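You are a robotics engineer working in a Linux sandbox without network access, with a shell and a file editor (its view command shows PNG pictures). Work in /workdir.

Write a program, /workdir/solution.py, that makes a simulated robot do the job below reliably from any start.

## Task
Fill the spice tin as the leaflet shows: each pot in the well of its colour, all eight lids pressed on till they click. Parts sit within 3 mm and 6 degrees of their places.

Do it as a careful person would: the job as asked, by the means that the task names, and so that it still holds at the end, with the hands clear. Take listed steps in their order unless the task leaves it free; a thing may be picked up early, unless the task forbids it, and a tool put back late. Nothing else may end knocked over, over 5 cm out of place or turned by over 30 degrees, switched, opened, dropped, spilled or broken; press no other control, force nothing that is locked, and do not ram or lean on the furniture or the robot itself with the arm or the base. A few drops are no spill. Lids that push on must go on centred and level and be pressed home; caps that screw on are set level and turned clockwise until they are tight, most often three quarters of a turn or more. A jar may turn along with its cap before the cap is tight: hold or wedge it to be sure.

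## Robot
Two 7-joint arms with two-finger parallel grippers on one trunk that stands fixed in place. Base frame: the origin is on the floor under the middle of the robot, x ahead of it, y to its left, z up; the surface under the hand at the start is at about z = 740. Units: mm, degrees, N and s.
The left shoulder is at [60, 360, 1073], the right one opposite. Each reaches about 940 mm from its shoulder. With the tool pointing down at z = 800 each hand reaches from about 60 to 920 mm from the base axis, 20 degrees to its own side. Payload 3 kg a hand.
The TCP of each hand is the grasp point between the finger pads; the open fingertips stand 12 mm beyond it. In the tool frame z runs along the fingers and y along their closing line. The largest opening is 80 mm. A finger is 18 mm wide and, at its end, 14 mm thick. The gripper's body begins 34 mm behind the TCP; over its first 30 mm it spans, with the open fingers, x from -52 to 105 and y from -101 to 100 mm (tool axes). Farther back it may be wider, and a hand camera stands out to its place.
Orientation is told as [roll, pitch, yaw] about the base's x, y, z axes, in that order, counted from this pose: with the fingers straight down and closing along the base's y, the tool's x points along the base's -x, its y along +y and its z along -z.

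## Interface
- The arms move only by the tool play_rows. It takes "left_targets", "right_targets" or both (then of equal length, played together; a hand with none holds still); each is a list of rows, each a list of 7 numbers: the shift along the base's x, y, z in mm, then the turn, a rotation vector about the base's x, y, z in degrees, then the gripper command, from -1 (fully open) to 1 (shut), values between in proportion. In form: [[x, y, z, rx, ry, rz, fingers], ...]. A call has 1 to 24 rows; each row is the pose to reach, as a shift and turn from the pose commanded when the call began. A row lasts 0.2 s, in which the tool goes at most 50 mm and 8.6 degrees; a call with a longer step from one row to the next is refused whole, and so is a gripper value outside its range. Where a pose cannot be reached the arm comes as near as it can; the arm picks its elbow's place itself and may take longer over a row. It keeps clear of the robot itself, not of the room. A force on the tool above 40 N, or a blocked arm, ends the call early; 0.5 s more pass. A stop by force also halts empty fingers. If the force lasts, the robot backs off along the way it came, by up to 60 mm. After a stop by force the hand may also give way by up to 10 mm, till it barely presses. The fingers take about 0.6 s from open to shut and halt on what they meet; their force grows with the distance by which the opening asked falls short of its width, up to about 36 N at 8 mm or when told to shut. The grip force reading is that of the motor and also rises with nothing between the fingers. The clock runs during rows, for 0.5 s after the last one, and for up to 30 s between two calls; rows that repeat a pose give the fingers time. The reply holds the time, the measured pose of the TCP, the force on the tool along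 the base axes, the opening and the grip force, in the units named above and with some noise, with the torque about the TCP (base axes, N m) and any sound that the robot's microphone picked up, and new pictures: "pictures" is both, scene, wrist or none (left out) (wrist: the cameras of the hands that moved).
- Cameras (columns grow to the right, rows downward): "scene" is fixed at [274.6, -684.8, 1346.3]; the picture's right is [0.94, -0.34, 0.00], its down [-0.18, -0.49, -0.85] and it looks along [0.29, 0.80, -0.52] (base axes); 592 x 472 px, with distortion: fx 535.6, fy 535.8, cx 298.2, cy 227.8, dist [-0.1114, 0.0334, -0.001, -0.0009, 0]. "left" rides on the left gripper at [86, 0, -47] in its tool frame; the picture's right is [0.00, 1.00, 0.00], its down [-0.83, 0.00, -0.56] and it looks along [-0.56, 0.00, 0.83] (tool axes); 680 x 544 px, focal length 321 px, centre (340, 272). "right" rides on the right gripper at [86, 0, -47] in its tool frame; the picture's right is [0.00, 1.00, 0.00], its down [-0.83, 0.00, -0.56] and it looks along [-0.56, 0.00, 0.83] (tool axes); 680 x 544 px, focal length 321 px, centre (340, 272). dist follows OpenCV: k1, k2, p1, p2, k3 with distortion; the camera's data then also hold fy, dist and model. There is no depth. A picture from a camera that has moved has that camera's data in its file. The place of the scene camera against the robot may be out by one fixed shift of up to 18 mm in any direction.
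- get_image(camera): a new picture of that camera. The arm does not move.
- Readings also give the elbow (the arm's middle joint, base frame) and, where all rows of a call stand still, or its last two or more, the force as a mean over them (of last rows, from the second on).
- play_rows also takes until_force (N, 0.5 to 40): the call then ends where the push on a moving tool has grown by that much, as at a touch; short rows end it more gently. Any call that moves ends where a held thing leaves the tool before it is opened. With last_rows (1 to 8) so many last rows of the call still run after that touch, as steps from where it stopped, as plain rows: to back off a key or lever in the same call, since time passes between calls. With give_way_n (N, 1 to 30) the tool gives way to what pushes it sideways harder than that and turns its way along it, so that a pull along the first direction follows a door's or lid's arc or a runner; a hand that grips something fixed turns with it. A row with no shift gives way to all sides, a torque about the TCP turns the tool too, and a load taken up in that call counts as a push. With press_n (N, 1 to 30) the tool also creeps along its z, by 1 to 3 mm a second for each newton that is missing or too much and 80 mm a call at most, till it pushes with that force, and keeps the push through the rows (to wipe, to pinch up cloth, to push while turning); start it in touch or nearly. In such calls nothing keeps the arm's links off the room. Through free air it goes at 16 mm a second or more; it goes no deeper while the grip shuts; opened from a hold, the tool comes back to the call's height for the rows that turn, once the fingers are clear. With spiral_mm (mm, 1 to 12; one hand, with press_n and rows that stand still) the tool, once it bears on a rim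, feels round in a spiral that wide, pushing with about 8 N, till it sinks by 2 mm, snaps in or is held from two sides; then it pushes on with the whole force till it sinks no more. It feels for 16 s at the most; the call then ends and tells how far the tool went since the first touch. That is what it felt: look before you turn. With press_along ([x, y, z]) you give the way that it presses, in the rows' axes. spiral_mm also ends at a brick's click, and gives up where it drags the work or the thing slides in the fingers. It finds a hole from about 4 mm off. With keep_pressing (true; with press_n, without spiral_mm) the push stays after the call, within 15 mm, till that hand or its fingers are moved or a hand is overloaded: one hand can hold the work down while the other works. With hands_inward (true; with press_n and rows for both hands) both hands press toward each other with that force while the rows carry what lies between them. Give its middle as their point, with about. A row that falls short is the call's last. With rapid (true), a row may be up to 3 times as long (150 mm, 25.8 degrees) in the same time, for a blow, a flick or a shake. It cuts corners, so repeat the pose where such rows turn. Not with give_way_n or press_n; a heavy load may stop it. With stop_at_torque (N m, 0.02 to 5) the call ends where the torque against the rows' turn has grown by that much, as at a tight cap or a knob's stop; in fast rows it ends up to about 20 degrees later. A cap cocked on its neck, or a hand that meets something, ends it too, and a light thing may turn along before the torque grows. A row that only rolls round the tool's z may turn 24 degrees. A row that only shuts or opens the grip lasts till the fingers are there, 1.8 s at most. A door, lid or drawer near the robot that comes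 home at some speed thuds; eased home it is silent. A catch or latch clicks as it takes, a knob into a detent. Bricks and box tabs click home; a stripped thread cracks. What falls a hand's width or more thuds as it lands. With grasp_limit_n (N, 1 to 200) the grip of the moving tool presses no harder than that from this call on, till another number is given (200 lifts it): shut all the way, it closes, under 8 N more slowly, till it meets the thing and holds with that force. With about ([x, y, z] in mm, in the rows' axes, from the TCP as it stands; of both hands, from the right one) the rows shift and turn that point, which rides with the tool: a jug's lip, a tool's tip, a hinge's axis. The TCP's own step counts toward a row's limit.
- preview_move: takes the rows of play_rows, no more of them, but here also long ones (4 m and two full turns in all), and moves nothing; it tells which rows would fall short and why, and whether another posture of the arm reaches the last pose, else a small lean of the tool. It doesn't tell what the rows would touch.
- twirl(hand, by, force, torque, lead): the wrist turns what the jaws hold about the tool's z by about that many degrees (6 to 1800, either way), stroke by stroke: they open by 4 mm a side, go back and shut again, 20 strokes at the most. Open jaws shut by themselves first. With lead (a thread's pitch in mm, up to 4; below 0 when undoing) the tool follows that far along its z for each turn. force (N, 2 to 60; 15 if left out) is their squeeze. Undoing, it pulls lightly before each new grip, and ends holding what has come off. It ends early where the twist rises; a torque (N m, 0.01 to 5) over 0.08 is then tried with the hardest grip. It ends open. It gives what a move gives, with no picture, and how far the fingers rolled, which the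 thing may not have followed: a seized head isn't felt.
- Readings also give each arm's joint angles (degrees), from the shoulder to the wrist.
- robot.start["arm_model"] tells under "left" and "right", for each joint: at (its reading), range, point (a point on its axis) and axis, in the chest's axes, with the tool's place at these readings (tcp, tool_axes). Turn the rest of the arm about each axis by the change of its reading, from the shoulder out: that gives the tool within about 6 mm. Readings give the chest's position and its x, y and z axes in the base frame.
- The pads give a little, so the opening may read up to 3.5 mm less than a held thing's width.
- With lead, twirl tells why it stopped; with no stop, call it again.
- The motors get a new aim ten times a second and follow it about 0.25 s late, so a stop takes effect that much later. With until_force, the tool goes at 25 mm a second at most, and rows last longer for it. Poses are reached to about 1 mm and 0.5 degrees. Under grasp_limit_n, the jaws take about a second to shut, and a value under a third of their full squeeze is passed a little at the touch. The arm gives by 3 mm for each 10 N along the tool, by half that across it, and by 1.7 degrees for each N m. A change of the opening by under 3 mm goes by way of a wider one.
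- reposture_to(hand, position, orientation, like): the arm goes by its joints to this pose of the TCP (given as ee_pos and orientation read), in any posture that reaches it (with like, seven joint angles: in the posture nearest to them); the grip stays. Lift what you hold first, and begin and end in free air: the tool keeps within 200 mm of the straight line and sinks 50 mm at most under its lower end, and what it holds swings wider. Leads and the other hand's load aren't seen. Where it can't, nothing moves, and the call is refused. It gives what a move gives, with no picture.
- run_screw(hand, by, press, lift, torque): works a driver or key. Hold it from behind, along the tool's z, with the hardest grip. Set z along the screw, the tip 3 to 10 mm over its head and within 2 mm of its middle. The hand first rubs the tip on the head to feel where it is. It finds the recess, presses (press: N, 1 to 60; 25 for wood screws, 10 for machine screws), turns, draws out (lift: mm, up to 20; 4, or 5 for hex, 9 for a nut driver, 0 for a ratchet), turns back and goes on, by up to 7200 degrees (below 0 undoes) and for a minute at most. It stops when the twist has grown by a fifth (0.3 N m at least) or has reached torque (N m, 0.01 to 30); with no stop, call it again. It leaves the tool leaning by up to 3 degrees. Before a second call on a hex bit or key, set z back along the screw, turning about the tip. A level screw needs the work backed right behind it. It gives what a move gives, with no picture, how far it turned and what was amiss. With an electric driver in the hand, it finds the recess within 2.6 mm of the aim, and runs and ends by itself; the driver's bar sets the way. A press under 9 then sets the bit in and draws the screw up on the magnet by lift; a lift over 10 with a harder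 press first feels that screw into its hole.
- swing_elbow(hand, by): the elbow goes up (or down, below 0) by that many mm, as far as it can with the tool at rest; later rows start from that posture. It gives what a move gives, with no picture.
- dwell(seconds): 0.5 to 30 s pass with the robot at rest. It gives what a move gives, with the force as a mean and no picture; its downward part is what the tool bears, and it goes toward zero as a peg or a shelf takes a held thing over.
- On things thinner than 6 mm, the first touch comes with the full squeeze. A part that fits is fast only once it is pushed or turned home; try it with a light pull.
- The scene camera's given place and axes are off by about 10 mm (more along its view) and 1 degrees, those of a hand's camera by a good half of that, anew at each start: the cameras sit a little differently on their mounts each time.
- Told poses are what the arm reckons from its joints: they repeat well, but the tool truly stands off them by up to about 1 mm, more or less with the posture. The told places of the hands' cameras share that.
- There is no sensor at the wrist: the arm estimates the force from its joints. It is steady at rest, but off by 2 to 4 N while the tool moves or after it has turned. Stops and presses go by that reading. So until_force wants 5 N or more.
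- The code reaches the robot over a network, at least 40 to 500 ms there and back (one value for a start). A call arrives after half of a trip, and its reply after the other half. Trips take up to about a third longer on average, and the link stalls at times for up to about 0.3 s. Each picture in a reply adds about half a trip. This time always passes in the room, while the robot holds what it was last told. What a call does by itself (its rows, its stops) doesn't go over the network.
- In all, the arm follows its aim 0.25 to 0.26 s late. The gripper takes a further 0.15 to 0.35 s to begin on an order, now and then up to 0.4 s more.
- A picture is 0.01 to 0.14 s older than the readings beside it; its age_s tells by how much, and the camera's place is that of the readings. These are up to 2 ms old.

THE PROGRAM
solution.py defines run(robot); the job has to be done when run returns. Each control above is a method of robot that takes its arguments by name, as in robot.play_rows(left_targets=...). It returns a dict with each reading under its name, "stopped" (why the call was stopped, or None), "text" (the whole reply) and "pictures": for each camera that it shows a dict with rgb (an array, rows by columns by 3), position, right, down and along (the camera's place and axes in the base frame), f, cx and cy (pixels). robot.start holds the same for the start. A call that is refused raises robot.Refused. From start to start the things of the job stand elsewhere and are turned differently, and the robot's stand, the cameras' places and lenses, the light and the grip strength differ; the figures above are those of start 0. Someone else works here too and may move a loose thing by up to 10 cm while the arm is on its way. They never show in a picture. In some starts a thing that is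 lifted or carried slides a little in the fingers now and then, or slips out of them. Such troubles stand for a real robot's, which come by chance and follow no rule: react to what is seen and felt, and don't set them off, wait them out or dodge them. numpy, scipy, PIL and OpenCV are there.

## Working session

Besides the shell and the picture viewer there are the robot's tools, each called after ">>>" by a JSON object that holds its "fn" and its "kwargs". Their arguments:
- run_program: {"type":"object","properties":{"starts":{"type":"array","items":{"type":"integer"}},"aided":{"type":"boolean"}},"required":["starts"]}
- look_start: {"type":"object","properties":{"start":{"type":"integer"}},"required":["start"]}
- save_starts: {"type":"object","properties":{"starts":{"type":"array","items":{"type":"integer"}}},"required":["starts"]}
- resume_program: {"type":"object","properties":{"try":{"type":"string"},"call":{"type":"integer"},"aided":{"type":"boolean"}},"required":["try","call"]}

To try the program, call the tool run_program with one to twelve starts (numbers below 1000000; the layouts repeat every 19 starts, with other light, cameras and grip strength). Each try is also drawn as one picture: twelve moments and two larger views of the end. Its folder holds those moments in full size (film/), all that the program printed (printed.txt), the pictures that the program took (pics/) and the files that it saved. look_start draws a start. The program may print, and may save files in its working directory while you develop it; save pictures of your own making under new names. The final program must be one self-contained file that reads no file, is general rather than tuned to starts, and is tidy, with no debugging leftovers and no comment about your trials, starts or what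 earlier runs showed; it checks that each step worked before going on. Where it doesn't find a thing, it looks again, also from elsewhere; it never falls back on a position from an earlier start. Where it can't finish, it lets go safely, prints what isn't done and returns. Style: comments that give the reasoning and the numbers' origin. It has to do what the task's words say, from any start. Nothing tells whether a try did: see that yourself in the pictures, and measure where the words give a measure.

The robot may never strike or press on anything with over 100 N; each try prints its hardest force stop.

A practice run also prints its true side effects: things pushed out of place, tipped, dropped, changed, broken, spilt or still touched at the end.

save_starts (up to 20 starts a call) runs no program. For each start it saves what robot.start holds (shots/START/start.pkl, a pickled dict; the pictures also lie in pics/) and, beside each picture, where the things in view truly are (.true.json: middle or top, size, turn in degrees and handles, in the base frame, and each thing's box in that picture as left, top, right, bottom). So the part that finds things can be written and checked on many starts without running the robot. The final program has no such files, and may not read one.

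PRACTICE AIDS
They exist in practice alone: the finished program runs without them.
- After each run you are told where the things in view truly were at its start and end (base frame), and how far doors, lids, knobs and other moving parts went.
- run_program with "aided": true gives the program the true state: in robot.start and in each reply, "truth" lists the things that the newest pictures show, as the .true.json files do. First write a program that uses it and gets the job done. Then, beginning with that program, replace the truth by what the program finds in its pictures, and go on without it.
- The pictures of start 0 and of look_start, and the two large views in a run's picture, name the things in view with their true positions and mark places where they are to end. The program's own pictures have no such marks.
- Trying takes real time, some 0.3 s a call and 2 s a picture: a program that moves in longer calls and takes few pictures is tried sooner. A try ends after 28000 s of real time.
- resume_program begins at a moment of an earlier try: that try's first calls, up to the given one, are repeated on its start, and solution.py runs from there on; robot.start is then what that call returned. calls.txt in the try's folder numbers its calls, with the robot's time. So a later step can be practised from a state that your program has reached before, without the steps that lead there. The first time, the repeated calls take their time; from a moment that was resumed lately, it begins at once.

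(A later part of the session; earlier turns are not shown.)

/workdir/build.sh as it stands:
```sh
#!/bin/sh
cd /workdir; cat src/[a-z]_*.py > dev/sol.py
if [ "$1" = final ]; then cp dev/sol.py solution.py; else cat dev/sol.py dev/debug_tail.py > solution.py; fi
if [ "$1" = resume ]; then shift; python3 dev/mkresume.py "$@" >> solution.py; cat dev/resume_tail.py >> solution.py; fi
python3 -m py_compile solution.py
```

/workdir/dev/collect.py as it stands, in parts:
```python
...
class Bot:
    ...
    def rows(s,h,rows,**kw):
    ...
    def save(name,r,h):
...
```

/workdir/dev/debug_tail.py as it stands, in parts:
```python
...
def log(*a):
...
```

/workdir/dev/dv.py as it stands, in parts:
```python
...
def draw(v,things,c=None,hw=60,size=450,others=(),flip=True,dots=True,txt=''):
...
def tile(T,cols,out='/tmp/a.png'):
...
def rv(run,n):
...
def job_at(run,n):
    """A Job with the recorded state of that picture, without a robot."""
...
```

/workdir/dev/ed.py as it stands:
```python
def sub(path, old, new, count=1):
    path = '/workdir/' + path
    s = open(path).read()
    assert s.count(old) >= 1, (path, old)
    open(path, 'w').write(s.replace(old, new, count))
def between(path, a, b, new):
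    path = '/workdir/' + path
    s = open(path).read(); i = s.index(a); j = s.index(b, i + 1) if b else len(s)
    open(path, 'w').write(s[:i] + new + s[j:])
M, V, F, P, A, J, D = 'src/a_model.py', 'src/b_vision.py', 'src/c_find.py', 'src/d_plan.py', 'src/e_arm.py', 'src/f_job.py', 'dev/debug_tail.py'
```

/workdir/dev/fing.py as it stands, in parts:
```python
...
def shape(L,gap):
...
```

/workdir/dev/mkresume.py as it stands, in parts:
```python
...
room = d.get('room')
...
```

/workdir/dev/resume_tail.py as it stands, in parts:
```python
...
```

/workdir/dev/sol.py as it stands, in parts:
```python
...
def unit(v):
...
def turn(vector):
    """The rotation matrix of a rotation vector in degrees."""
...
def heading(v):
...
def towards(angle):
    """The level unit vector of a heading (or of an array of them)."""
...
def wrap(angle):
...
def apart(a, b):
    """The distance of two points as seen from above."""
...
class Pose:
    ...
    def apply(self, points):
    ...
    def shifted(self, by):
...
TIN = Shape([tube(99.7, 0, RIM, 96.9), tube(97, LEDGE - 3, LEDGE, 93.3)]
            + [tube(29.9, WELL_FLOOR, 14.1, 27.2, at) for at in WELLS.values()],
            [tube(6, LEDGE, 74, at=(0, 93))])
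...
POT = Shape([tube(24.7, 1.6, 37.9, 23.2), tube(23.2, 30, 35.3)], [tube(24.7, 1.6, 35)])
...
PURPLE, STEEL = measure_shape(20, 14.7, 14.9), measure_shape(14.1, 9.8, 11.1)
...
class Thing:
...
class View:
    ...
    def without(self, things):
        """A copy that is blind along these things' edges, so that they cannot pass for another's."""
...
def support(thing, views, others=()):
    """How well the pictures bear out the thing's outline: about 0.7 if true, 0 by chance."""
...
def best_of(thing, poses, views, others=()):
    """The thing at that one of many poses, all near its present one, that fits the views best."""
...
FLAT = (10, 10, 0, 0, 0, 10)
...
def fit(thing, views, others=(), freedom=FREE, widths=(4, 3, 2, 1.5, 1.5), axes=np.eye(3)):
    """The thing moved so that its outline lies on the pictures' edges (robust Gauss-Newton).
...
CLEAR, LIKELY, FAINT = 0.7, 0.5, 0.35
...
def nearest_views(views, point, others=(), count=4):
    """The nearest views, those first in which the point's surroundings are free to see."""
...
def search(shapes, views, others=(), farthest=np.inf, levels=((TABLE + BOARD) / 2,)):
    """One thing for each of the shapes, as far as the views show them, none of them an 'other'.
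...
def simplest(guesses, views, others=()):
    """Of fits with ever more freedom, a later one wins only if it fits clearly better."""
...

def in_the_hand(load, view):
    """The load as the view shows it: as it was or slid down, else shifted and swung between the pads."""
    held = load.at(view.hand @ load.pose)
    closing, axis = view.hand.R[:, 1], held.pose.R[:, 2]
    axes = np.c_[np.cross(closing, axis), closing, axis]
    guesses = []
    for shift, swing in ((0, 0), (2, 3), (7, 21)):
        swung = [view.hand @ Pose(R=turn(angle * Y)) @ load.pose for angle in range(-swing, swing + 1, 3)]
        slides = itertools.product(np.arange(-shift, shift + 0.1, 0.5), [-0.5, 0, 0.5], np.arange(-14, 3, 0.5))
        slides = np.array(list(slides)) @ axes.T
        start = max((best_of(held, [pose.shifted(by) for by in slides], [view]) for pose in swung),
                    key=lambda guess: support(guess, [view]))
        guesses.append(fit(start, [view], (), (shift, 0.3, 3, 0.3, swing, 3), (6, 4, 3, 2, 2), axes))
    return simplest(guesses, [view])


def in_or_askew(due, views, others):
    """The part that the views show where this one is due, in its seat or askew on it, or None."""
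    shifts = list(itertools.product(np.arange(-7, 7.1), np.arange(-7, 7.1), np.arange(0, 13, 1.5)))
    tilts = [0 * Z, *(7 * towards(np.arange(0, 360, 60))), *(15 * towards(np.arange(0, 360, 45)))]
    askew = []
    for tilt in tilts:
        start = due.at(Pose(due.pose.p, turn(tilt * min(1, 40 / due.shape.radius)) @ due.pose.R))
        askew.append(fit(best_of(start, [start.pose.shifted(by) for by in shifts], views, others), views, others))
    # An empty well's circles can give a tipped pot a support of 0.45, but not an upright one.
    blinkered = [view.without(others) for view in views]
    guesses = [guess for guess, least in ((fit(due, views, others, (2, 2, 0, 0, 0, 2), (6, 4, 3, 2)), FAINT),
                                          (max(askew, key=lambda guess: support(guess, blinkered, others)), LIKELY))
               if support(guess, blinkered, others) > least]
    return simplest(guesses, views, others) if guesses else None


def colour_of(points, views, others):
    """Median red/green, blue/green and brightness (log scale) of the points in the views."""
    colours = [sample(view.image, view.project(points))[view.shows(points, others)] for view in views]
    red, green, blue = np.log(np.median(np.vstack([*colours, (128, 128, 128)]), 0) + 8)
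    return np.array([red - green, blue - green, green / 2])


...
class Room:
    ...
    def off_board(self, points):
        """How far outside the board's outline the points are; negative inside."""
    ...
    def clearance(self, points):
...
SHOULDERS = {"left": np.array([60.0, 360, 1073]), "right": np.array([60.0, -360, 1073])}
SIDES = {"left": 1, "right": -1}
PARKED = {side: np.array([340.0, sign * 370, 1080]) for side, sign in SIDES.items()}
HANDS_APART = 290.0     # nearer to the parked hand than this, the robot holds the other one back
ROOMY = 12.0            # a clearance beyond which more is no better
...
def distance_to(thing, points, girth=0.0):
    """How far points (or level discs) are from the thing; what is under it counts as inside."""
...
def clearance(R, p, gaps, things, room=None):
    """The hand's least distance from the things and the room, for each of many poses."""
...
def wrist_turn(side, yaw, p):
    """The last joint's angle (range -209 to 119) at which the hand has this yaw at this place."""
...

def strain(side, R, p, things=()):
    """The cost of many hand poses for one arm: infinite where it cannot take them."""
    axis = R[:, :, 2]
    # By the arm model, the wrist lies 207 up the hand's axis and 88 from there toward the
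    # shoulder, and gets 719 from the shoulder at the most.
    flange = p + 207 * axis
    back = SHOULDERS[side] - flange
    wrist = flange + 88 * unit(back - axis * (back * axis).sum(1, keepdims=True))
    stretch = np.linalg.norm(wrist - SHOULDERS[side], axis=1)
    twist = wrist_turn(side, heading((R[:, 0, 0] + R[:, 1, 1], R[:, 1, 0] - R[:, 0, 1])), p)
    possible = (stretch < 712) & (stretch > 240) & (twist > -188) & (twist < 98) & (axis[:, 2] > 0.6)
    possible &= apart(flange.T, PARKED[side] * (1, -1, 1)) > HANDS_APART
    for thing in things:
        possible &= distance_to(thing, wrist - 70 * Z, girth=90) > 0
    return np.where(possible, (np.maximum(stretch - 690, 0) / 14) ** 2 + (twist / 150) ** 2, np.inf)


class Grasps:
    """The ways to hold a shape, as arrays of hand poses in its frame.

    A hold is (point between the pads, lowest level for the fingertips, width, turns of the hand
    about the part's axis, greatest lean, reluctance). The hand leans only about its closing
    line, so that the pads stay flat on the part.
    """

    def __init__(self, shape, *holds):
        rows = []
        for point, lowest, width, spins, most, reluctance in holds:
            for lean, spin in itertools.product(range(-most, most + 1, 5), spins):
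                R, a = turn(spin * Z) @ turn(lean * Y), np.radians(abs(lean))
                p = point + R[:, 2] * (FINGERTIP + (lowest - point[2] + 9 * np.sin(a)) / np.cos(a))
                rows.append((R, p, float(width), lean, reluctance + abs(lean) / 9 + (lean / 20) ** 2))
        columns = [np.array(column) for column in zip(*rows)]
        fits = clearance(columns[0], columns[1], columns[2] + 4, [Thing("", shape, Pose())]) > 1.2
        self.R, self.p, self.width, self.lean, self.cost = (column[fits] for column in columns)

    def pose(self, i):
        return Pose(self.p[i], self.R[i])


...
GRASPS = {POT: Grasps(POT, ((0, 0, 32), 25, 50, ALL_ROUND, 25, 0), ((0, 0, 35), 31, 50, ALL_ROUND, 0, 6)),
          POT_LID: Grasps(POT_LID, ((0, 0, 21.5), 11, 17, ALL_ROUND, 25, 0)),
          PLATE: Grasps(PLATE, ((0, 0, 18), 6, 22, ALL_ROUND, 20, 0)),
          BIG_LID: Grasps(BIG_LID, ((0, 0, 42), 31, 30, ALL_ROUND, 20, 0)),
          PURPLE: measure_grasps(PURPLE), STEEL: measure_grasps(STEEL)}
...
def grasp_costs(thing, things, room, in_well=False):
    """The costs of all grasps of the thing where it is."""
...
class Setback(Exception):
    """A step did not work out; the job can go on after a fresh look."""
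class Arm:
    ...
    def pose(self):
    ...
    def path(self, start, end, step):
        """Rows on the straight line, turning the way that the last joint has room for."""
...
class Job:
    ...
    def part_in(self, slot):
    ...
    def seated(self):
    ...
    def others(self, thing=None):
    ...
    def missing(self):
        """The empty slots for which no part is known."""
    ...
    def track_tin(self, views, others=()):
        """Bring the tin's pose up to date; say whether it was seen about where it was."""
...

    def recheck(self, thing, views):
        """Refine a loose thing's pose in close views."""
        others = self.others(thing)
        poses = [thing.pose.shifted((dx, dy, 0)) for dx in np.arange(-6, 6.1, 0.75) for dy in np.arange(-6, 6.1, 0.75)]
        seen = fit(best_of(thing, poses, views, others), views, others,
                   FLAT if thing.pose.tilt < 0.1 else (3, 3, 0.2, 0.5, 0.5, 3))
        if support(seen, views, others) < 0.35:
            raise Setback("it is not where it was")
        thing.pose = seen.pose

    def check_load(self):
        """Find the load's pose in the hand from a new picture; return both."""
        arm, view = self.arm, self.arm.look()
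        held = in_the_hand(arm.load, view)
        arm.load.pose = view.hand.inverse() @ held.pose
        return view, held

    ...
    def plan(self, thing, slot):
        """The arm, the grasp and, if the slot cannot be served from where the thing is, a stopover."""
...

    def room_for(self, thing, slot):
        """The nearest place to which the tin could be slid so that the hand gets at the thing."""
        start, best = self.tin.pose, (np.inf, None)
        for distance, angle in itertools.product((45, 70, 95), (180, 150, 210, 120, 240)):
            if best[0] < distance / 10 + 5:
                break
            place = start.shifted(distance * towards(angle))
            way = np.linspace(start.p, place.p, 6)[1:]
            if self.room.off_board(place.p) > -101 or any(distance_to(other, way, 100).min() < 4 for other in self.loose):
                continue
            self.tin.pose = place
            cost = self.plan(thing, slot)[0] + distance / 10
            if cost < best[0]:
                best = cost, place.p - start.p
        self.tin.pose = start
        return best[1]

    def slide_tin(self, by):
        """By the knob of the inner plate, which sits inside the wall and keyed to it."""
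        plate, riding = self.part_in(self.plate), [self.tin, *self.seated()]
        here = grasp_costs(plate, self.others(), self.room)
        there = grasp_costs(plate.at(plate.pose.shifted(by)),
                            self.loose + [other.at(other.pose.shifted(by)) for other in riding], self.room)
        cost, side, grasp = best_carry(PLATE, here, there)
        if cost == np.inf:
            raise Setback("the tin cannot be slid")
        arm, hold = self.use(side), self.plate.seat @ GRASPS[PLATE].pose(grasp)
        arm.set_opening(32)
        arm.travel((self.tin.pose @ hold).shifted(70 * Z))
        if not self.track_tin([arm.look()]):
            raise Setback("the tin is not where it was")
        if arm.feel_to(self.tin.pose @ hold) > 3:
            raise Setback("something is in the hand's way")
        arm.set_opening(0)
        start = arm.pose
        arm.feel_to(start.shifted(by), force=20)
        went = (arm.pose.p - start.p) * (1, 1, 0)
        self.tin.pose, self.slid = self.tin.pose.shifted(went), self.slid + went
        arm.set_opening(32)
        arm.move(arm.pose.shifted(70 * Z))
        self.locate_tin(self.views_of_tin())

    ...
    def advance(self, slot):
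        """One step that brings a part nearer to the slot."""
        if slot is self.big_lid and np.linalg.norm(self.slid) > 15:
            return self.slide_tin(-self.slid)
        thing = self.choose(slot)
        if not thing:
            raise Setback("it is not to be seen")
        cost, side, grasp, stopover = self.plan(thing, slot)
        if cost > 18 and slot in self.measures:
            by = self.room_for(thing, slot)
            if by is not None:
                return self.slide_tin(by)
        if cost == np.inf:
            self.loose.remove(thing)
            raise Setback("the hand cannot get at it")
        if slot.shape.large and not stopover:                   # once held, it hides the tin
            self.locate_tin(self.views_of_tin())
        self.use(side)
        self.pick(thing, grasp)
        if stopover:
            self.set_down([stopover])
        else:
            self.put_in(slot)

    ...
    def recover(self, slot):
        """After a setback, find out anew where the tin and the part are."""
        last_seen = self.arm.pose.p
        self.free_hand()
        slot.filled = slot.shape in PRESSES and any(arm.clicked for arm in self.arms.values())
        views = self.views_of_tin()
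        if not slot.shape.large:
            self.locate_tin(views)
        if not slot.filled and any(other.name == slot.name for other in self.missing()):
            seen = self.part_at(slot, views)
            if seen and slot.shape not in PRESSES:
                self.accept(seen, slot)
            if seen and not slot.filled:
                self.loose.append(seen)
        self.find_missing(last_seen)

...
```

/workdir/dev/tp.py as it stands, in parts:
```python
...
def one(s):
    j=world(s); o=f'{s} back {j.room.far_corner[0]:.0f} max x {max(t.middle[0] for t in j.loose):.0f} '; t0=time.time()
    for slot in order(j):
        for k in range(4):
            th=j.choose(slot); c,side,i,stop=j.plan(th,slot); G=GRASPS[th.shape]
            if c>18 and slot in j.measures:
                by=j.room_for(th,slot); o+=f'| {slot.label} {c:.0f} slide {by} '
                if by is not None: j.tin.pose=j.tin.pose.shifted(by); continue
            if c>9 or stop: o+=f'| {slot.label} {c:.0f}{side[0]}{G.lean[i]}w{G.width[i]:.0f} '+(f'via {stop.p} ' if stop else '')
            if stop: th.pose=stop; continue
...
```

View /tmp/a.png

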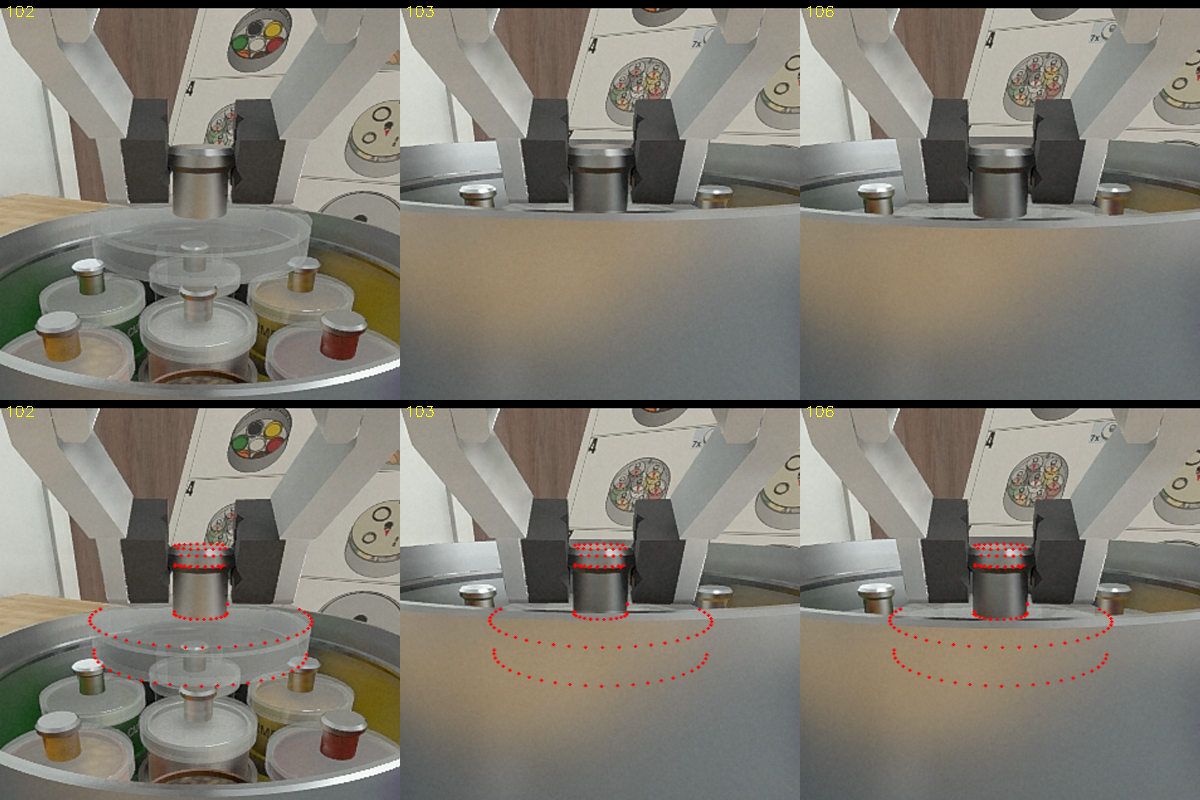

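```bash
cd /workdir && python3 - <<'EOF'
from PIL import Image
import numpy as np
fs=['runs/017_start48/film/09_955s.png','runs/017_start48/film/10_1127s.png','runs/017_start48/film/08_771s.png','runs/017_start48/film/11_1293s.png']
I=[Image.open(f).convert('RGB') for f in fs]; print([i.size for i in I])
w,h=I[0].size; o=Image.new('RGB',(2*w,2*h))
for k,i in enumerate(I): o.paste(i,((k%2)*w,(k//2)*h))
o.thumbnail((1300,1300)); o.save('/tmp/a.png')
EOF
grep -n "1067\|106[0-9]" runs/017_start48/calls.txt | cut -c1-200 | head -5
```

```text
[(640, 400), (640, 400), (640, 400), (640, 400)]
480:480 1063.1 s play_rows
481:481 1063.5 s get_image
482:482 1067.0 s play_rows
483:483 1068.6 s play_rows
```

View /tmp/a.png

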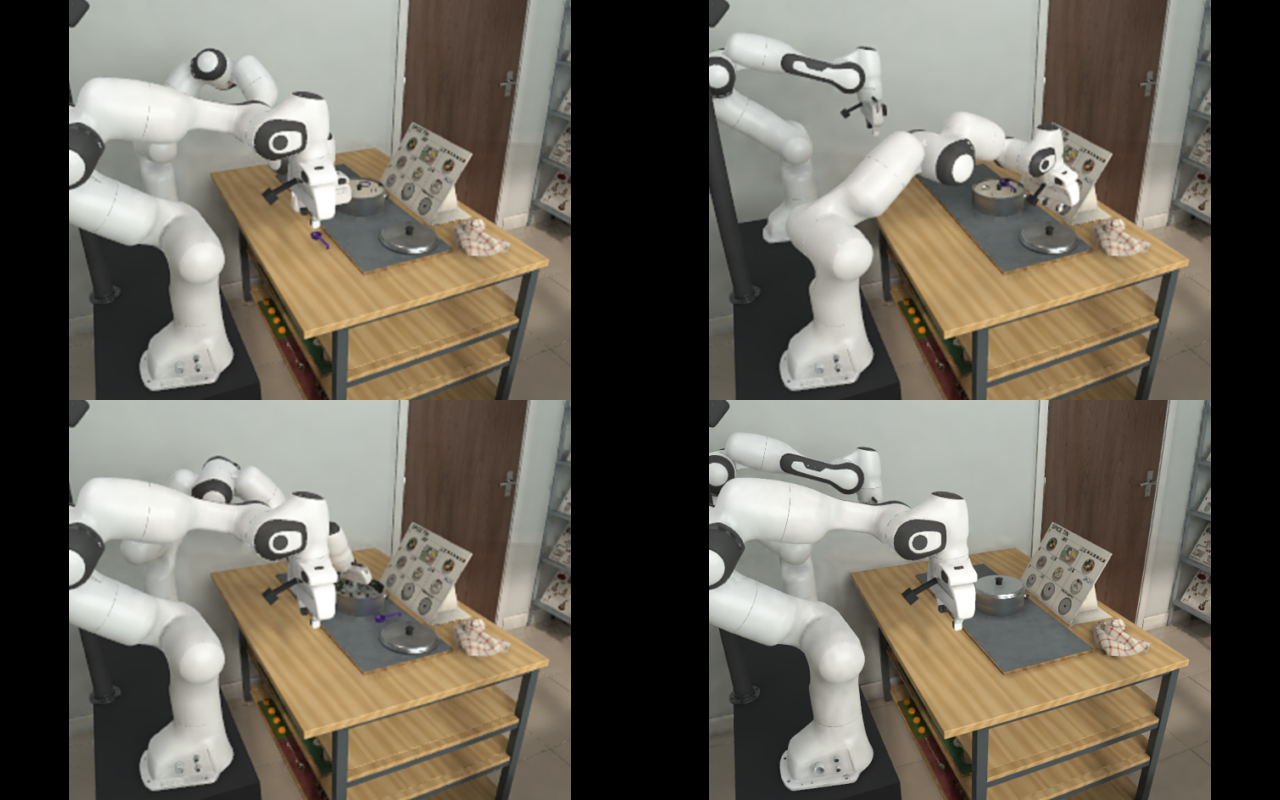

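```bash
cd /workdir && cat > /tmp/e.py <<'EOF'
import sys; sys.path.insert(0,'dev')
from ed import *
between(P, 'def strain(', 'class Grasps', '''def wrist_of(side, flange, axis):
    """The wrist's place and the direction of its hinge, toward the robot's middle, with the elbow up.

    From the arm model: the wrist is 88 beside the hand's axis, upper arm and forearm span 327
    and 393, and the forearm's own axis runs 12 degrees steeper than its span.
    """
    forearm = SHOULDERS[side] - flange
    for _ in range(3):
        hinge = unit(np.cross(forearm, axis))
        wrist = flange + 88 * np.cross(axis, hinge)
        stretch = np.linalg.norm(SHOULDERS[side] - wrist, axis=1, keepdims=True)
        back = (SHOULDERS[side] - wrist) / stretch
        bend = np.arccos(np.clip((stretch ** 2 + 393 ** 2 - 327 ** 2) / (2 * 393 * stretch), -1, 1)) + np.radians(12)
        forearm = back * np.cos(bend) + unit(Z - back * back[:, 2:]) * np.sin(bend)
    return wrist, -SIDES[side] * hinge


def strain(side, R, p, things=()):
    """The cost of many hand poses for one arm: infinite where it cannot take them."""
    axis = R[:, :, 2]
    flange = p + FLANGE * axis
    wrist, hinge = wrist_of(side, flange, axis)
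    stretch = np.linalg.norm(wrist - SHOULDERS[side], axis=1)
    twist = wrist_turn(side, heading((R[:, 0, 0] + R[:, 1, 1], R[:, 1, 0] - R[:, 0, 1])), p)
    possible = (stretch < 712) & (stretch > 240) & (twist > -188) & (twist < 98) & (axis[:, 2] > 0.6)
    possible &= apart(flange.T, PARKED[side] * (1, -1, 1)) > HANDS_APART
    # The wrist's housing is a drum some 55 in radius that stands out by 110 along the hinge.
    for thing, out in itertools.product(things, (0, 110)):
        possible &= distance_to(thing, wrist + out * hinge - 70 * Z, girth=80) > 0
    return np.where(possible, (np.maximum(stretch - 690, 0) / 14) ** 2 + (twist / 150) ** 2, np.inf)


''')
sub(P, 'HANDS_APART = 290.0 ', "FLANGE = 207.0          # from the TCP up the hand's axis to the level of the wrist\nHANDS_APART = 290.0 ")
sub(A, '207 * Z', 'FLANGE * Z')
sub(P, '''                rows.append((R, p, float(width), lean, reluctance + abs(lean) / 9 + (lean / 20) ** 2))''',
'''                blind = (min(lean + 10, 0) / 8) ** 2            # leaning back, the camera sees parts edge-on
                rows.append((R, p, float(width), lean, reluctance + abs(lean) / 9 + (lean / 20) ** 2 + blind))''')
sub(F, 'def in_the_hand(load, view):', 'def in_the_hand(load, view, others):')
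sub(F, '''for by in slides], [view]) for pose in swung),
                    key=lambda guess: support(guess, [view]))
        guesses.append(fit(start, [view], (), (shift, 0.3, 3, 0.3, swing, 3), (6, 4, 3, 2, 2), axes))
    return simplest(guesses, [view])''', '''for by in slides], [view], others) for pose in swung),
                    key=lambda guess: support(guess, [view], others))
        guesses.append(fit(start, [view], others, (shift, 0.3, 3, 0.3, swing, 3), (6, 4, 3, 2, 2), axes))
    return simplest(guesses, [view], others)''')
sub(J, 'in_the_hand(arm.load, view)', 'in_the_hand(arm.load, view, [self.tin])')
EOF
python3 /tmp/e.py && ./build.sh && cat > /tmp/t.py <<'EOF'
import sys; sys.path.insert(0,'/workdir/dev')
from dv import *
R=turn(-157.2*Z)@turn(35.4*Y); p=np.array([908.2,234,777.5])
w,h=wrist_of('left',(p+207*R[:,2])[None],R[None,:,2]); print(w,h,w+110*h)
j=job_at('017_start48',134)
th=next(t for t in j.loose if t.shape is STEEL); G=GRASPS[STEEL]
c=grasp_costs(th,j.others(th),j.room)['left']+G.cost
for i in np.argsort(c)[:8]:
    H=th.pose@G.pose(i); w,h=wrist_of('left',H.apply(207*Z)[None],H.R[None,:,2]); print(round(c[i],1),G.lean[i],round(H.yaw),w,w+110*h,np.linalg.norm(w-SHOULDERS['left']))
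EOF
python3 /tmp/t.py; grep -h "sits" runs/01[5-7]*/log.txt | grep -E "measure|plate|big" | cut -c1-170 | tail -32
```

```text
[[735.66 244.83 921.39]] [[-0.47 -0.73 -0.51]] [[684.25 165.07 865.75]]
inf -45 87 [[825.32 112.75 944.9 ]] [[775.07  44.95 874.34]] 814.4080677958862
inf -45 91 [[835.99 109.47 947.38]] [[786.19  39.81 878.34]] 825.0486634147121
inf -45 95 [[846.86 107.05 949.83]] [[797.58  35.4  882.47]] 835.6464235455971
inf -45 99 [[857.87 105.5  952.25]] [[809.21  31.75 886.73]] 846.1405129276698
inf -45 103 [[868.97 104.84 954.64]] [[821.01  28.9  891.12]] 856.4717191378518
inf -45 107 [[880.07 105.08 956.98]] [[832.93  26.88 895.65]] 866.582584900354
inf -45 111 [[891.14 106.25 959.29]] [[844.91  25.72 900.31]] 876.417509246582
inf -45 115 [[902.08 108.33 961.55]] [[856.9   25.42 905.12]] 885.9228298454138
[705]   sits inner plate [103] flat [ 0.  -0.5  0. ] 0.75 free [-0.  -0.4 -0.4] tilt 0.4 0.69 err [-0.8 -0.6  0.5] tilt 0.0/0 dyaw -0.6
[793]   sits purple measure [111] flat [0.1 0.2 0. ] 0.76 free [-0.6  3.4  4.4] tilt 1.9 0.77 err [-0.1  1.6  4.5] tilt 1.9/0 dyaw 0.1
[803]   sits purple measure [113, 112] flat [-0.7  1.4  0. ] 0.86 free [-0.9  1.2  0.4] tilt 2.2 0.83 err [-0.6 -1.   1.4] tilt 0.0/0 dyaw -0.4
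[841]   sits steel measure [119] flat [-0.  -0.9  0. ] 0.65 free [-0.1 -0.2 -1.1] tilt 9.0 0.67 err [-2.3  0.5  3. ] tilt 9.0/0 dyaw -1.9
[854]   sits steel measure [120, 121] flat [-0.1 -0.9  0. ] 0.77 free [ 0.3 -0.8 -0.4] tilt 9.8 0.73 err [-1.3 -0.4  0.8] tilt 0.0/0 dyaw -0.7
[903]   sits big lid [125, 126] flat [0.7 0.  0. ] 0.27 free [ 4.6 -1.2 -0.1] tilt 4.6 0.33 None
[976]   sits big lid [138] flat [-0.1 -0.   0. ] 0.65 free [-0.2 -0.   0.8] tilt 0.4 0.68 err -
[621]   sits inner plate [97, 98] flat [-1.2  0.6  0. ] 0.19 free [-3.1  2.7  5.2] tilt 5.1 0.21 None
[676]   sits inner plate [110] flat [-0.5  0.8  0. ] 0.73 free [-0.7  0.8  0.1] tilt 0.3 0.65 err [-0.6 -0.4 -1.1] tilt 0.0/0 dyaw -0.0
[766]   sits purple measure [119] flat [-0.3  3.4  0. ] 0.77 free [-0.  -1.6  4.4] tilt 3.0 0.74 err [ 0.2 -0.1  0.3] tilt 0.0/0 dyaw 0.2
[777]   sits purple measure [120, 121] flat [0. 4. 0.] 0.89 free [ 0.2  4.1 -0.1] tilt 1.7 0.83 err [ 0.4  1.1 -0. ] tilt 0.0/0 dyaw -0.1
[814]   sits purple measure [126] flat [ 0.1 -0.7  0. ] 0.82 free [0.5 0.3 5.3] tilt 3.1 0.81 err [ 0.  -0.4 -0.2] tilt 0.0/0 dyaw 0.5
[849]   sits steel measure [131] flat [-0.   0.5  0. ] 0.78 free [0.2 4.1 5.9] tilt 2.8 0.75 err [-0.1 -0.6 -0.2] tilt 0.0/0 dyaw -0.3
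[926]   sits big lid [141] flat [0.4 0.4 0. ] 0.51 free [-1.1  0.9  1.9] tilt 0.2 0.69 err -
[906]   sits inner plate [121, 122] [-0.   0.1  0. ] tilt 0.0 [0.77, 0.78] err [ 0.3 -0.3  0.8] tilt 0.0/0 dyaw 0.2
[998]   sits purple measure [130, 131] [ 0.3 -0.4  0. ] tilt 0.0 [0.82, 0.83] err [-0.4 -0.4  1.4] tilt 0.0/0 dyaw -0.1
[1080]   sits steel measure [137, 138] [-0.9  0.1  0. ] tilt 0.0 [0.43] err -
[1201]   sits big lid [149, 150] None
[1282]   sits big lid [165] [-0.6  0.6  0. ] tilt 0.0 [0.72, 0.76] err -
[790]   sits inner plate [106, 107] None
[868]   sits inner plate [119, 120] [-0.4 -0.3  0. ] tilt 0.0 [0.76, 0.76] err [-0.1 -0.1  0.5] tilt 0.0/0 dyaw 0.4
[972]   sits purple measure [128, 129] [-0.5 -0.3  0. ] tilt 0.0 [0.79, 0.8] err [-0.7 -0.2  0.7] tilt 0.0/0 dyaw -0.7
[1059]   sits steel measure [137, 138] [-0.4 -0.2  0. ] tilt 0.0 [0.7, 0.72] err [-0.1  0.2  1.1] tilt 0.0/0 dyaw -0.7
[1120]   sits big lid [145] [-0.1  0.6  0. ] tilt 0.0 [0.76, 0.77] err -
```

```bash
cd /workdir && cat > /tmp/t.py <<'EOF'
import sys; sys.path.insert(0,'/workdir/dev')
from dv import *
j=job_at('017_start48',134)
th=next(t for t in j.loose if t.shape is STEEL); G=GRASPS[STEEL]
R=th.pose.R@G.R; p=th.pose.apply(G.p); w,h=wrist_of('left',p+207*R[:,:,2],R[:,:,2]); st=np.linalg.norm(w-SHOULDERS['left'],axis=1)
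far=[Thing('',POT,Pose((0,0,740)))]
cl=clearance(R,p,G.width+5,far,j.room); cl2=clearance(R,p,G.width+5,j.others(th))
tw=wrist_turn('left',heading((R[:,0,0]+R[:,1,1],R[:,1,0]-R[:,0,1])),p)
true=wrap(np.degrees(np.arctan2((-h*R[:,:,0]).sum(1),(-h*R[:,:,1]).sum(1)))+45)-45
for i in np.flatnonzero((st<716)&(cl>0.8)):
    print(G.lean[i],G.width[i],round(Pose(p[i],R[i]).yaw),'st %.0f room %.1f tin %.1f tw %.0f %.0f'%(st[i],cl[i],cl2[i],tw[i],true[i]),w[i].round(),(w[i]+110*h[i]).round())
EOF
python3 /tmp/t.py; grep -h picked runs/017*/log.txt | tail -12
```

```text
-30 28.2 31 st 714 room 5.5 tin 3.8 tw 39 61 [747. 230. 930.] [703. 141. 882.]
30 28.2 -149 st 714 room 5.5 tin 11.1 tw -141 -119 [747. 230. 930.] [703. 141. 882.]
35 28.2 -161 st 698 room 5.5 tin 12.0 tw -153 -124 [731. 254. 914.] [681. 171. 861.]
35 28.2 -157 st 701 room 5.5 tin 12.0 tw -149 -119 [734. 247. 917.] [682. 167. 862.]
35 28.2 -153 st 704 room 5.5 tin 8.0 tw -145 -115 [737. 239. 921.] [685. 161. 864.]
35 28.2 -149 st 708 room 5.5 tin 4.5 tw -141 -111 [740. 231. 924.] [688. 154. 865.]
35 28.2 -145 st 712 room 5.5 tin 1.2 tw -137 -108 [743. 223. 926.] [692. 146. 866.]
40 28.2 -165 st 690 room 5.5 tin 12.0 tw -157 -124 [720. 264. 900.] [668. 186. 841.]
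40 28.2 -161 st 693 room 5.5 tin 12.0 tw -153 -117 [724. 257. 905.] [669. 186. 842.]
40 28.2 -157 st 696 room 5.5 tin 7.4 tw -149 -111 [727. 250. 910.] [671. 183. 845.]
40 28.2 -153 st 699 room 5.5 tin 1.5 tw -145 -107 [731. 241. 915.] [673. 176. 847.]
40 28.2 -149 st 703 room 5.5 tin -1.2 tw -141 -103 [734. 232. 918.] [676. 168. 849.]
40 28.2 -145 st 707 room 5.5 tin -1.3 tw -137 -100 [737. 222. 921.] [680. 158. 851.]
40 28.2 -141 st 712 room 5.5 tin -1.2 tw -133 -98 [740. 212. 923.] [685. 147. 853.]
45 28.2 -169 st 681 room 5.5 tin 11.8 tw -161 -135 [704. 262. 875.] [664. 175. 820.]
45 28.2 -165 st 684 room 5.5 tin 10.3 tw -157 -121 [711. 263. 887.] [661. 191. 820.]
45 28.2 -161 st 687 room 5.5 tin 6.4 tw -153 -111 [717. 259. 896.] [661. 198. 824.]
45 28.2 -157 st 691 room 5.5 tin 1.5 tw -149 -104 [721. 251. 904.] [662. 197. 828.]
45 28.2 -153 st 695 room 5.5 tin -0.5 tw -145 -99 [725. 241. 909.] [664. 191. 832.]
45 28.2 -149 st 699 room 5.5 tin -3.2 tw -141 -95 [728. 231. 913.] [667. 182. 835.]
45 28.2 -145 st 704 room 5.5 tin -5.5 tw -137 -93 [731. 220. 916.] [670. 171. 838.]
45 28.2 -141 st 708 room 5.5 tin -7.8 tw -133 -91 [734. 208. 917.] [675. 158. 840.]
45 28.2 -137 st 714 room 5.5 tin -7.8 tw -129 -90 [737. 196. 918.] [681. 143. 840.]
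[518]   picked [ -0.3  -0.3 -23. ] [0.2 0.1] 15.3 [ 45  29 -41 151 -60 -19  64]
[559]   picked [  0.7   0.2 -23.3] [ 0.  -0.1] 15.3 [ 25  45  17 100 -19  37  13]
[600]   picked [ -0.2  -0.4 -22.8] [ 0.3 -0.5] 15.6 [ 18  25   5 136  -6  17   5]
[640]   picked [ -0.    0.5 -23.3] [0.1 0.1] 15.3 [-20  22  -7 148  16   9 -11]
[685]   picked [  0.3  -0.3 -22.5] [-0.2 -0.2] 15.3 [ 16  19   1 155  -6   5   4]
[733]   picked [ -0.    0.1 -23.3] [0. 0.] 15.3 [ 22  29  17 134 -26  19  18]
[835]   picked [  0.1   0.1 -18.4] [-0.1 -0.2] 20.4 [-16  38   1 111  -1  29  31]
[900]   picked [ -1.2  -0.5 -17.9] [5.1 0.3] 37.5 [ 25  51   7  89  -7  35 -10]
[938]   picked [-48.1   0.2 -20. ] [ 0.  -0.1] 9.9 [ 17  41  17 108 -21  33  49]
[994]   picked [  1.2   0.2 -18.7] [-9.8 -0. ] 26.1 [ 0 45  0 95  8 47 29]
[1028]   picked [-36.5   0.5 -16.6] [ 0.2 -0.2] 9.9 [ 22  29  15 136 -25  16 -27]
[1094]   picked [-10.6  -0.1 -43.5] [14.4  0. ] 28.8 [ 16  39  -1 109   4  16  -4]
```

```bash
cd /workdir && cat > /tmp/e.py <<'EOF'
import sys; sys.path.insert(0,'dev')
from ed import *
sub(P, '''    # The wrist's housing is a drum some 55 in radius that stands out by 110 along the hinge.
    for thing, out in itertools.product(things, (0, 110)):
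        possible &= distance_to(thing, wrist + out * hinge - 70 * Z, girth=80) > 0
''', '''    # The wrist's housing is a drum, 55 in radius at the most, that stands out by 110 along the hinge.
    for thing, out in itertools.product(things, (0, 55, 110)):
        possible &= distance_to(thing, wrist + out * hinge - 60 * Z, girth=65) > 0
''')
between(J, '    def room_for(', '    def slide_tin', '''    def room_for(self, thing, slot, cost):
        """The shift of the tin that best lowers the cost of bringing the thing to its slot, or None."""
        start, best = self.tin.pose, (cost, None)
        for distance, angle in itertools.product(range(45, 150, 25), (180, 150, 210, 120, 240)):
            place = start.shifted(distance * towards(angle))
            way = np.linspace(start.p, place.p, 6)[1:]
            free = all(distance_to(other, way, TIN.radius).min() > 4 for other in self.loose)
            if free and self.room.off_board(place.p) < -TIN.radius and distance / 10 + 5 < best[0]:
                self.tin.pose = place
                cost = self.plan(thing, slot)[0] + distance / 10
                if cost < best[0]:
                    best = cost, place.p - start.p
        self.tin.pose = start
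        return best[1]

''')
sub(J, 'self.room_for(thing, slot)', 'self.room_for(thing, slot, cost)')
sub(J, '''        if not slot.filled and any(other.name == slot.name for other in self.missing()):
''', '''        lost = any(other.name == slot.name for other in self.missing())
        if lost and not slot.filled and apart(last_seen, self.part_in(slot).pose.p) < 90:
''')
between(F, '''    # An empty well's circles can''', '''def colour_of''', '''    flat = fit(due, views, others, (2, 2, 0, 0, 0, 2), (6, 4, 3, 2))
    # An empty seat's circles can lend a measure or a tipped pot a support of 0.45.
    blinkered = [view.without(others) for view in views]
    trials = ((flat, FAINT if due.shape.round else LIKELY),
              (max(askew, key=lambda guess: support(guess, blinkered, others)), LIKELY))
    guesses = [guess for guess, least in trials if support(guess, blinkered, others) > least]
    return simplest(guesses, views, others) if guesses else None


''')
between(J, '    def recheck(', '    def check_load', '''    def recheck(self, thing, views):
        """Refine a loose thing's pose in close views."""
        others, steps = self.others(thing), np.arange(-6, 6.1, 0.75)
        seen = best_of(thing, [thing.pose.shifted((dx, dy, 0)) for dx in steps for dy in steps], views, others)
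        if not thing.shape.round:
            seen = best_of(seen, [Pose(seen.pose.p, turn(yaw * Z) @ seen.pose.R) for yaw in np.arange(-12, 12, 0.4)],
                           views, others)
        seen = fit(seen, views, others, FLAT if thing.pose.tilt < 0.1 else (3, 3, 0.2, 0.5, 0.5, 3))
        if support(seen, views, others) < FAINT:
            raise Setback("it is not where it was")
        thing.pose = seen.pose

''')
EOF
python3 /tmp/e.py && ./build.sh && sed -i 's/j.room_for(th,slot)/j.room_for(th,slot,c)/' dev/tp.py && cat > /tmp/t.py <<'EOF'
import sys,re,glob; sys.path.insert(0,'/workdir/dev')
from dv import *
for run in ('017_start48','017_start52'):
  for l in open(f'/workdir/runs/{run}/log.txt'):
    m=re.search(r'sits (.*?) (\[[\d, ]+\])',l)
    if m:
        ns=eval(m.group(2)); j=job_at(run,ns[-1]); slot=next(s for s in j.slots if s.label==m.group(1)); vs=[rv(run,n) for n in ns]
        j.track_tin(vs,[j.part_in(slot)]); o=[j.tin,*j.seated()]
        f=fit(j.part_in(slot),vs,o,(2,2,0,0,0,2),(6,4,3,2)); print(slot.label,'%.2f %.2f'%(support(f,vs,o),support(f,[v.without(o) for v in vs],o)),end=' | ')
  print()
EOF
python3 /tmp/t.py; awk '/PLAN inner/{f=1} f' runs/017_start52/log.txt | cut -c1-200 | head -14; cd dev; python3 tp.py 29 32 37 30
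```

```text
salt pot 0.69 0.66 | mustard pot 0.59 0.59 | turmeric pot -0.01 -0.01 | turmeric pot 0.70 0.68 | curry leaf pot 0.61 0.55 | chilli pot 0.59 0.60 | dal pot 0.64 0.55 | cumin pot 0.55 0.54 | mustard pot's lid 0.68 0.66 | turmeric pot's lid 0.70 0.66 | curry leaf pot's lid 0.61 0.60 | salt pot's lid 0.69 0.64 | chilli pot's lid 0.73 0.71 | dal pot's lid 0.65 0.59 | cumin pot's lid 0.61 0.57 | inner plate 0.77 0.79 | purple measure 0.82 0.83 | steel measure 0.43 0.37 | big lid 0.26 0.22 | big lid 0.72 0.71 | 
salt pot 0.69 0.64 | turmeric pot 0.66 0.66 | mustard pot 0.55 0.55 | chilli pot 0.60 0.60 | curry leaf pot 0.10 0.05 | curry leaf pot 0.59 0.52 | cumin pot 0.47 0.45 | dal pot 0.60 0.54 | turmeric pot's lid 0.69 0.66 | mustard pot's lid 0.63 0.60 | chilli pot's lid 0.64 0.63 | salt pot's lid 0.64 0.62 | curry leaf pot's lid 0.59 0.56 | cumin pot's lid 0.61 0.55 | dal pot's lid 0.60 0.59 | inner plate 0.10 0.04 | inner plate 0.76 0.74 | purple measure 0.79 0.79 | steel measure 0.70 0.72 | big lid 0.76 0.74 | 
[756] PLAN inner plate [713.8 533.2 752. ] y-3.3 t0.0 cost 2.4 left lean 0 w 22.0 
[766]   tin [102, 103] True 0.72 [685.4 180.1 752.1] y-90.0 t0.0 err [0.4 0.1 0.1] tilt 0.0/0 dyaw -0.0
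[773]   recheck [104] None 0.72 [714.2 533.8 752. ] y-3.4 t0.0 err [0.2 0.8 0.3] tilt 0.0/0 dyaw -0.4
[777] !! SETBACK in recheck it is not where it was
[777] !! RECOVER inner plate [714.1 533.  801.3] y44.6 t0.2 29.4 []
[790]   tin [106, 107] True 0.75 [685.4 180.  752. ] y-90.0 t0.0 err [0.4 0.  0. ] tilt 0.0/0 dyaw -0.0
[790]   sits inner plate [106, 107] None
[790] !! FIND ['inner plate'] (array([714.1, 533. , 801.3]),)
[809] STOCK 110 112 {} missing [] []
[809] STOCK 110 112 {'levels': array([770., 794., 818., 842.])} missing [] []
[809] PLAN inner plate [650.6 515.7 752. ] y1.8 t0.0 cost 2.4 left lean 0 w 22.0 
[819]   tin [113, 114] True 0.73 [685.3 179.8 752.2] y-90.0 t0.0 err [ 0.3 -0.2  0.2] tilt 0.0/0 dyaw -0.0
[825]   recheck [115] None 0.72 [651.  515.7 752. ] y1.7 t0.0 err [-0.   0.7  0.3] tilt 0.0/0 dyaw -0.3
[830]   recheck [116] None 0.66 [651.1 515.2 752. ] y1.7 t0.0 err [0.1 0.2 0.3] tilt 0.0/0 dyaw -0.3
29 back 922 max x 913 | curry leaf pot 8r0w50 via [640.   0. 752.] | purple measure 16l30w40 via [540. -50. 740.] | purple measure 7r0w10 via [500. -50. 740.] | steel measure inf slide [-72.5  125.57   0.  ] | steel measure 21 slide None | steel measure 21l40w28 via [540. 100. 740.] | big lid 7r-10w30 via [720. 100. 752.] 51s
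32 back 922 max x 889 | purple measure inf slide [-95.   0.   0.] 58s
37 back 928 max x 858 | turmeric pot 9l-20w50 | curry leaf pot 8r0w50 via [440.  50. 740.] | purple measure inf slide [-60.62  35.     0.  ] | purple measure 8r0w10 via [540. -75. 740.] | steel measure 11l5w28 via [540.   0. 740.] 74s
30 back 923 max x 819 | curry leaf pot 8r-5w50 via [620. 200. 752.] | purple measure 22 slide [-22.5   38.97   0.  ] | purple measure 12r-10w40 via [ 540. -100.  740.] | steel measure 9l0w10 via [480. 100. 740.] | big lid 7r0w30 via [ 700. -125.  752.] 79s
```

```bash
cd /workdir && cat > /tmp/e.py <<'EOF'
import sys; sys.path.insert(0,'dev')
from ed import *
sub(P, '''    for thing, out in itertools.product(things, (0, 55, 110)):
        possible &= distance_to(thing, wrist + out * hinge - 60 * Z, girth=65) > 0
''', '''    for thing, (out, radius) in itertools.product(things, ((0, 62), (55, 62), (110, 50))):
        possible &= distance_to(thing, wrist + out * hinge - radius * Z, girth=radius) > 0
''')
sub(P, 'stretch < 712', 'stretch < 715')
sub(J, 'itertools.product(range(45, 150, 25), (180, 150, 210, 120, 240))', 'itertools.product(range(45, 171, 25), (180, 155, 205, 135, 225, 120, 240))')
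EOF
python3 /tmp/e.py && ./build.sh resume 017_start48 132
```

```text
resume at call 464 load None
```

>>> {"fn": "resume_program", "kwargs": {"try": "017_start48", "call": 464, "aided": true}}

```text
start 48: the program ran to its end; ended at 2016 s after 379 calls; force stops 0; side effects: none; picture: runs/018_start48/film.png
truly, at the start (base frame, mm): round spice tin middle [785.0, 230.0, 790.0], turned -90.0 degrees; salt pot middle [645.0, 516.0, 771.0], turned -135.0 degrees; chilli pot middle [548.0, -36.0, 759.0], turned -166.0 degrees; turmeric pot middle [527.0, 416.0, 759.0], turned -76.0 degrees; mustard pot middle [524.0, 257.0, 759.0], turned 56.0 degrees; curry leaf pot middle [740.0, -247.0, 759.0], turned 71.0 degrees; dal pot middle [574.0, 709.0, 759.0], turned 177.0 degrees; cumin pot middle [668.0, -98.0, 771.0], turned -159.0 degrees; small steel measure middle [915.0, 276.0, 757.0], turned 87.0 degrees; purple measure middle [829.0, 78.0, 759.0], turned 0.0 degrees; notched inner plate middle [805.0, 625.0, 762.0], turned -5.0 degrees; pot lid middle [540.0, 525.0, 752.0], turned -25.0 degrees; pot lid middle [614.0, 368.0, 764.0], turned -143.0 degrees; pot lid middle [628.0, 213.0, 764.0], turned 158.0 degrees; pot lid middle [541.0, 40.0, 752.0], turned 89.0 degrees; pot lid middle [536.0, 151.0, 752.0], turned 95.0 degrees
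truly, at the end (base frame, mm): round spice tin middle [717.0, 230.0, 790.0], turned -89.0 degrees; small steel measure middle [536.0, -37.0, 750.0], turned -95.0 degrees; purple measure middle [758.0, 232.0, 824.0], turned -90.0 degrees; notched inner plate middle [716.0, 230.0, 824.0], turned -90.0 degrees; big round lid middle [819.0, -82.0, 775.0], turned -90.0 degrees
steel measure: it slipped out of the fingers
steel measure: the hand cannot get at it
steel measure: it is not to be seen
steel measure: it is not to be seen
steel measure: it is not to be seen
steel measure: it is not to be seen
steel measure: it is not to be seen
Stopped: the steel measure could not be put in.
Not done: steel measure, big lid
```

```bash
cd /workdir && grep -v "cost inf left lean -45" runs/018_start48/log.txt | cut -c1-250 | head -40; cat > /tmp/t.py <<'EOF'
import sys; sys.path.insert(0,'/workdir/dev')
from dv import *
run='018_start48'; T=[]; c=np.array([536,-37,750.])
vs=[rv(run,n) for n in range(5,22)]
print([t for v in vs for t in v.truth if 'steel' in t['name']][-1])
for v in nearest_views(vs[2:],c,count=6): T+=[draw(v,[],c,70,400,txt=str(v.n))]
tile(T,3)
EOF
python3 /tmp/t.py
```

```text
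[1020] PLAN steel measure [912.5 238.4 752. ] y86.7 t0.0 cost 20.9 left lean 30 w 28.2 via [540. -25. 740.] y180.0 t0.0
[1020] PLAN steel measure [912.5 238.4 752. ] y86.7 t0.0 cost 20.9 left lean 30 w 28.2 via [540. 100. 740.] y180.0 t0.0
[1020] PLAN steel measure [912.5 238.4 752. ] y86.7 t0.0 cost 20.9 left lean 30 w 28.2 via [540. 100. 740.] y-135.0 t0.0
[1020] PLAN steel measure [912.5 238.4 752. ] y86.7 t0.0 cost 20.1 left lean 30 w 28.2 via [540. 100. 740.] y-135.0 t0.0
[1020] PLAN steel measure [912.5 238.4 752. ] y86.7 t0.0 cost 18.2 left lean 35 w 28.2 via [540. 100. 740.] y-135.0 t0.0
[1020] SLIDE [-70.   0.   0.]
[1048]   tin [1] True 0.72 [785.6 229.9 752.1] y-91.0 t0.0 err [ 0.6 -0.1  0.1] tilt 0.0/0 dyaw -1.0
[1071]   tin [2, 3] True 0.72 [716.8 229.8 752.1] y-90.5 t0.0 err [-0.2 -0.2  0.1] tilt 0.0/0 dyaw -1.5
[1071] PLAN steel measure [912.5 238.4 752. ] y86.7 t0.0 cost 20.5 left lean 30 w 28.2 via [540. -25. 740.] y180.0 t0.0
[1071] PLAN steel measure [912.5 238.4 752. ] y86.7 t0.0 cost 20.5 left lean 30 w 28.2 via [540. -25. 740.] y180.0 t0.0
[1091]   recheck [4] None 0.70 [913.1 238.4 752. ] y86.5 t0.0 err [ 0.4 -0.7  0.4] tilt 0.0/0 dyaw -0.5
[1095]   recheck [5] None 0.75 [913.4 238.5 752. ] y86.7 t0.0 err [ 0.5 -0.6  0.4] tilt 0.0/0 dyaw -0.3
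[1095]   recheck [5, 4] None 0.77 [913.3 238.5 752. ] y86.7 t0.0 err [ 0.4 -0.6  0.4] tilt 0.0/0 dyaw -0.3
[1100]   picked [  5.4  -0.8 -21. ] [-28.7   0.3] 24.5 [   5   80   13   38  -45   43 -115]
[1107]   load 6 0.21 0.33 0.35 [  2.6   0.  -22.7] axis [-30.    0.4] gap 24.5 err [ 0.1  6.5 -1.1] tilt 1.5/0 dyaw -11.5
[1118]     play l {'until_force': 6} left [-0.5  0.1 -0.8] F [-0.8, -1.2, 2.6] gap 24.5 ['stopped in row 8 (left hand): FORCE']
[1121] PLAN steel measure [540. -25. 740.] y180.0 t0.0 cost 5.8 left lean 0 w 10.0 
[1133]   recheck [7] None 0.74 [540.4 -25.  740. ] y-167.9 t0.0 err [ 0.2 -0.8  0.4] tilt 0.0/0 dyaw 0.1
[1138]   recheck [8] None 0.75 [540.2 -25.4 740. ] y-168.1 t0.0 err [-0.  -1.1  0.4] tilt 0.0/0 dyaw -0.1
[1138]   recheck [8, 7] None 0.79 [540.3 -25.3 740. ] y-168.1 t0.0 err [ 0.1 -0.9  0.4] tilt 0.0/0 dyaw -0.1
[1143]   picked [-36.    0.9 -16.6] [-0.3 -0.1] 10.2 [  25   39   15  114  -21   28 -111]
[1146] !! SETBACK in play it slipped out of the fingers
[1146] !! RECOVER steel measure [571.6  72.3 872.1] y-137.6 t0.2 0.0 ['heard: thud', 'stopped in row 12 (left hand): the held thing left the tool; the commanded pose is now the measured one']
[1161]   tin [9, 10] True 0.73 [717.2 229.8 751.6] y-90.4 t0.0 err [ 0.2 -0.2 -0.4] tilt 0.0/0 dyaw -1.4
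[1161] !! FIND ['steel measure'] (array([571.6,  72.3, 872.1]),)
[1184] STOCK 13 18 {} missing [] [('steel measure', '[ 588.1 -190.9  733.5] y101.6 t41.0')]
[1184] STOCK 13 18 {'levels': array([770., 794., 818., 842.])} missing [] [('steel measure', '[ 588.1 -190.9  733.5] y101.6 t41.0')]
[1184] !! RECOVER steel measure [625.2 438.5 989.9] y-0.1 t19.7 80.0 []
[1212]   tin [19, 20] True 0.73 [716.6 229.5 751.8] y-90.4 t0.0 err [-0.4 -0.5 -0.2] tilt 0.0/0 dyaw -1.4
[1212] !! FIND ['steel measure'] (array([625.2, 438.5, 989.9]),)
[1231] STOCK 23 27 {} missing ['steel measure'] []
[1231] STOCK 23 27 {'levels': array([770., 794., 818., 842.])} missing ['steel measure'] []
[1323] STOCK 30 45 {} missing ['steel measure'] []
[1323] STOCK 30 45 {'levels': array([770., 794., 818., 842.])} missing ['steel measure'] []
[1323] !! RECOVER steel measure [782.1 -75.5 990.1] y0.0 t0.1 80.0 []
[1370]   tin [46, 47] True 0.74 [717.  230.  751.5] y-90.4 t0.0 err [ 0.   0.  -0.5] tilt 0.0/0 dyaw -1.4
[1370] !! FIND ['steel measure'] (array([782.1, -75.5, 990.1]),)
[1393] STOCK 50 52 {} missing ['steel measure'] []
[1393] STOCK 50 52 {'levels': array([770., 794., 818., 842.])} missing ['steel measure'] []
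[1474] STOCK 55 67 {} missing ['steel measure'] []
{'name': 'small steel measure', 'centre': [536.0, -37.0, 750.0], 'size': [102.0, 28.0, 11.0], 'yaw': -95.0, 'tilt': 84, 'foot_top_z': [732.0, 769.0]}
```

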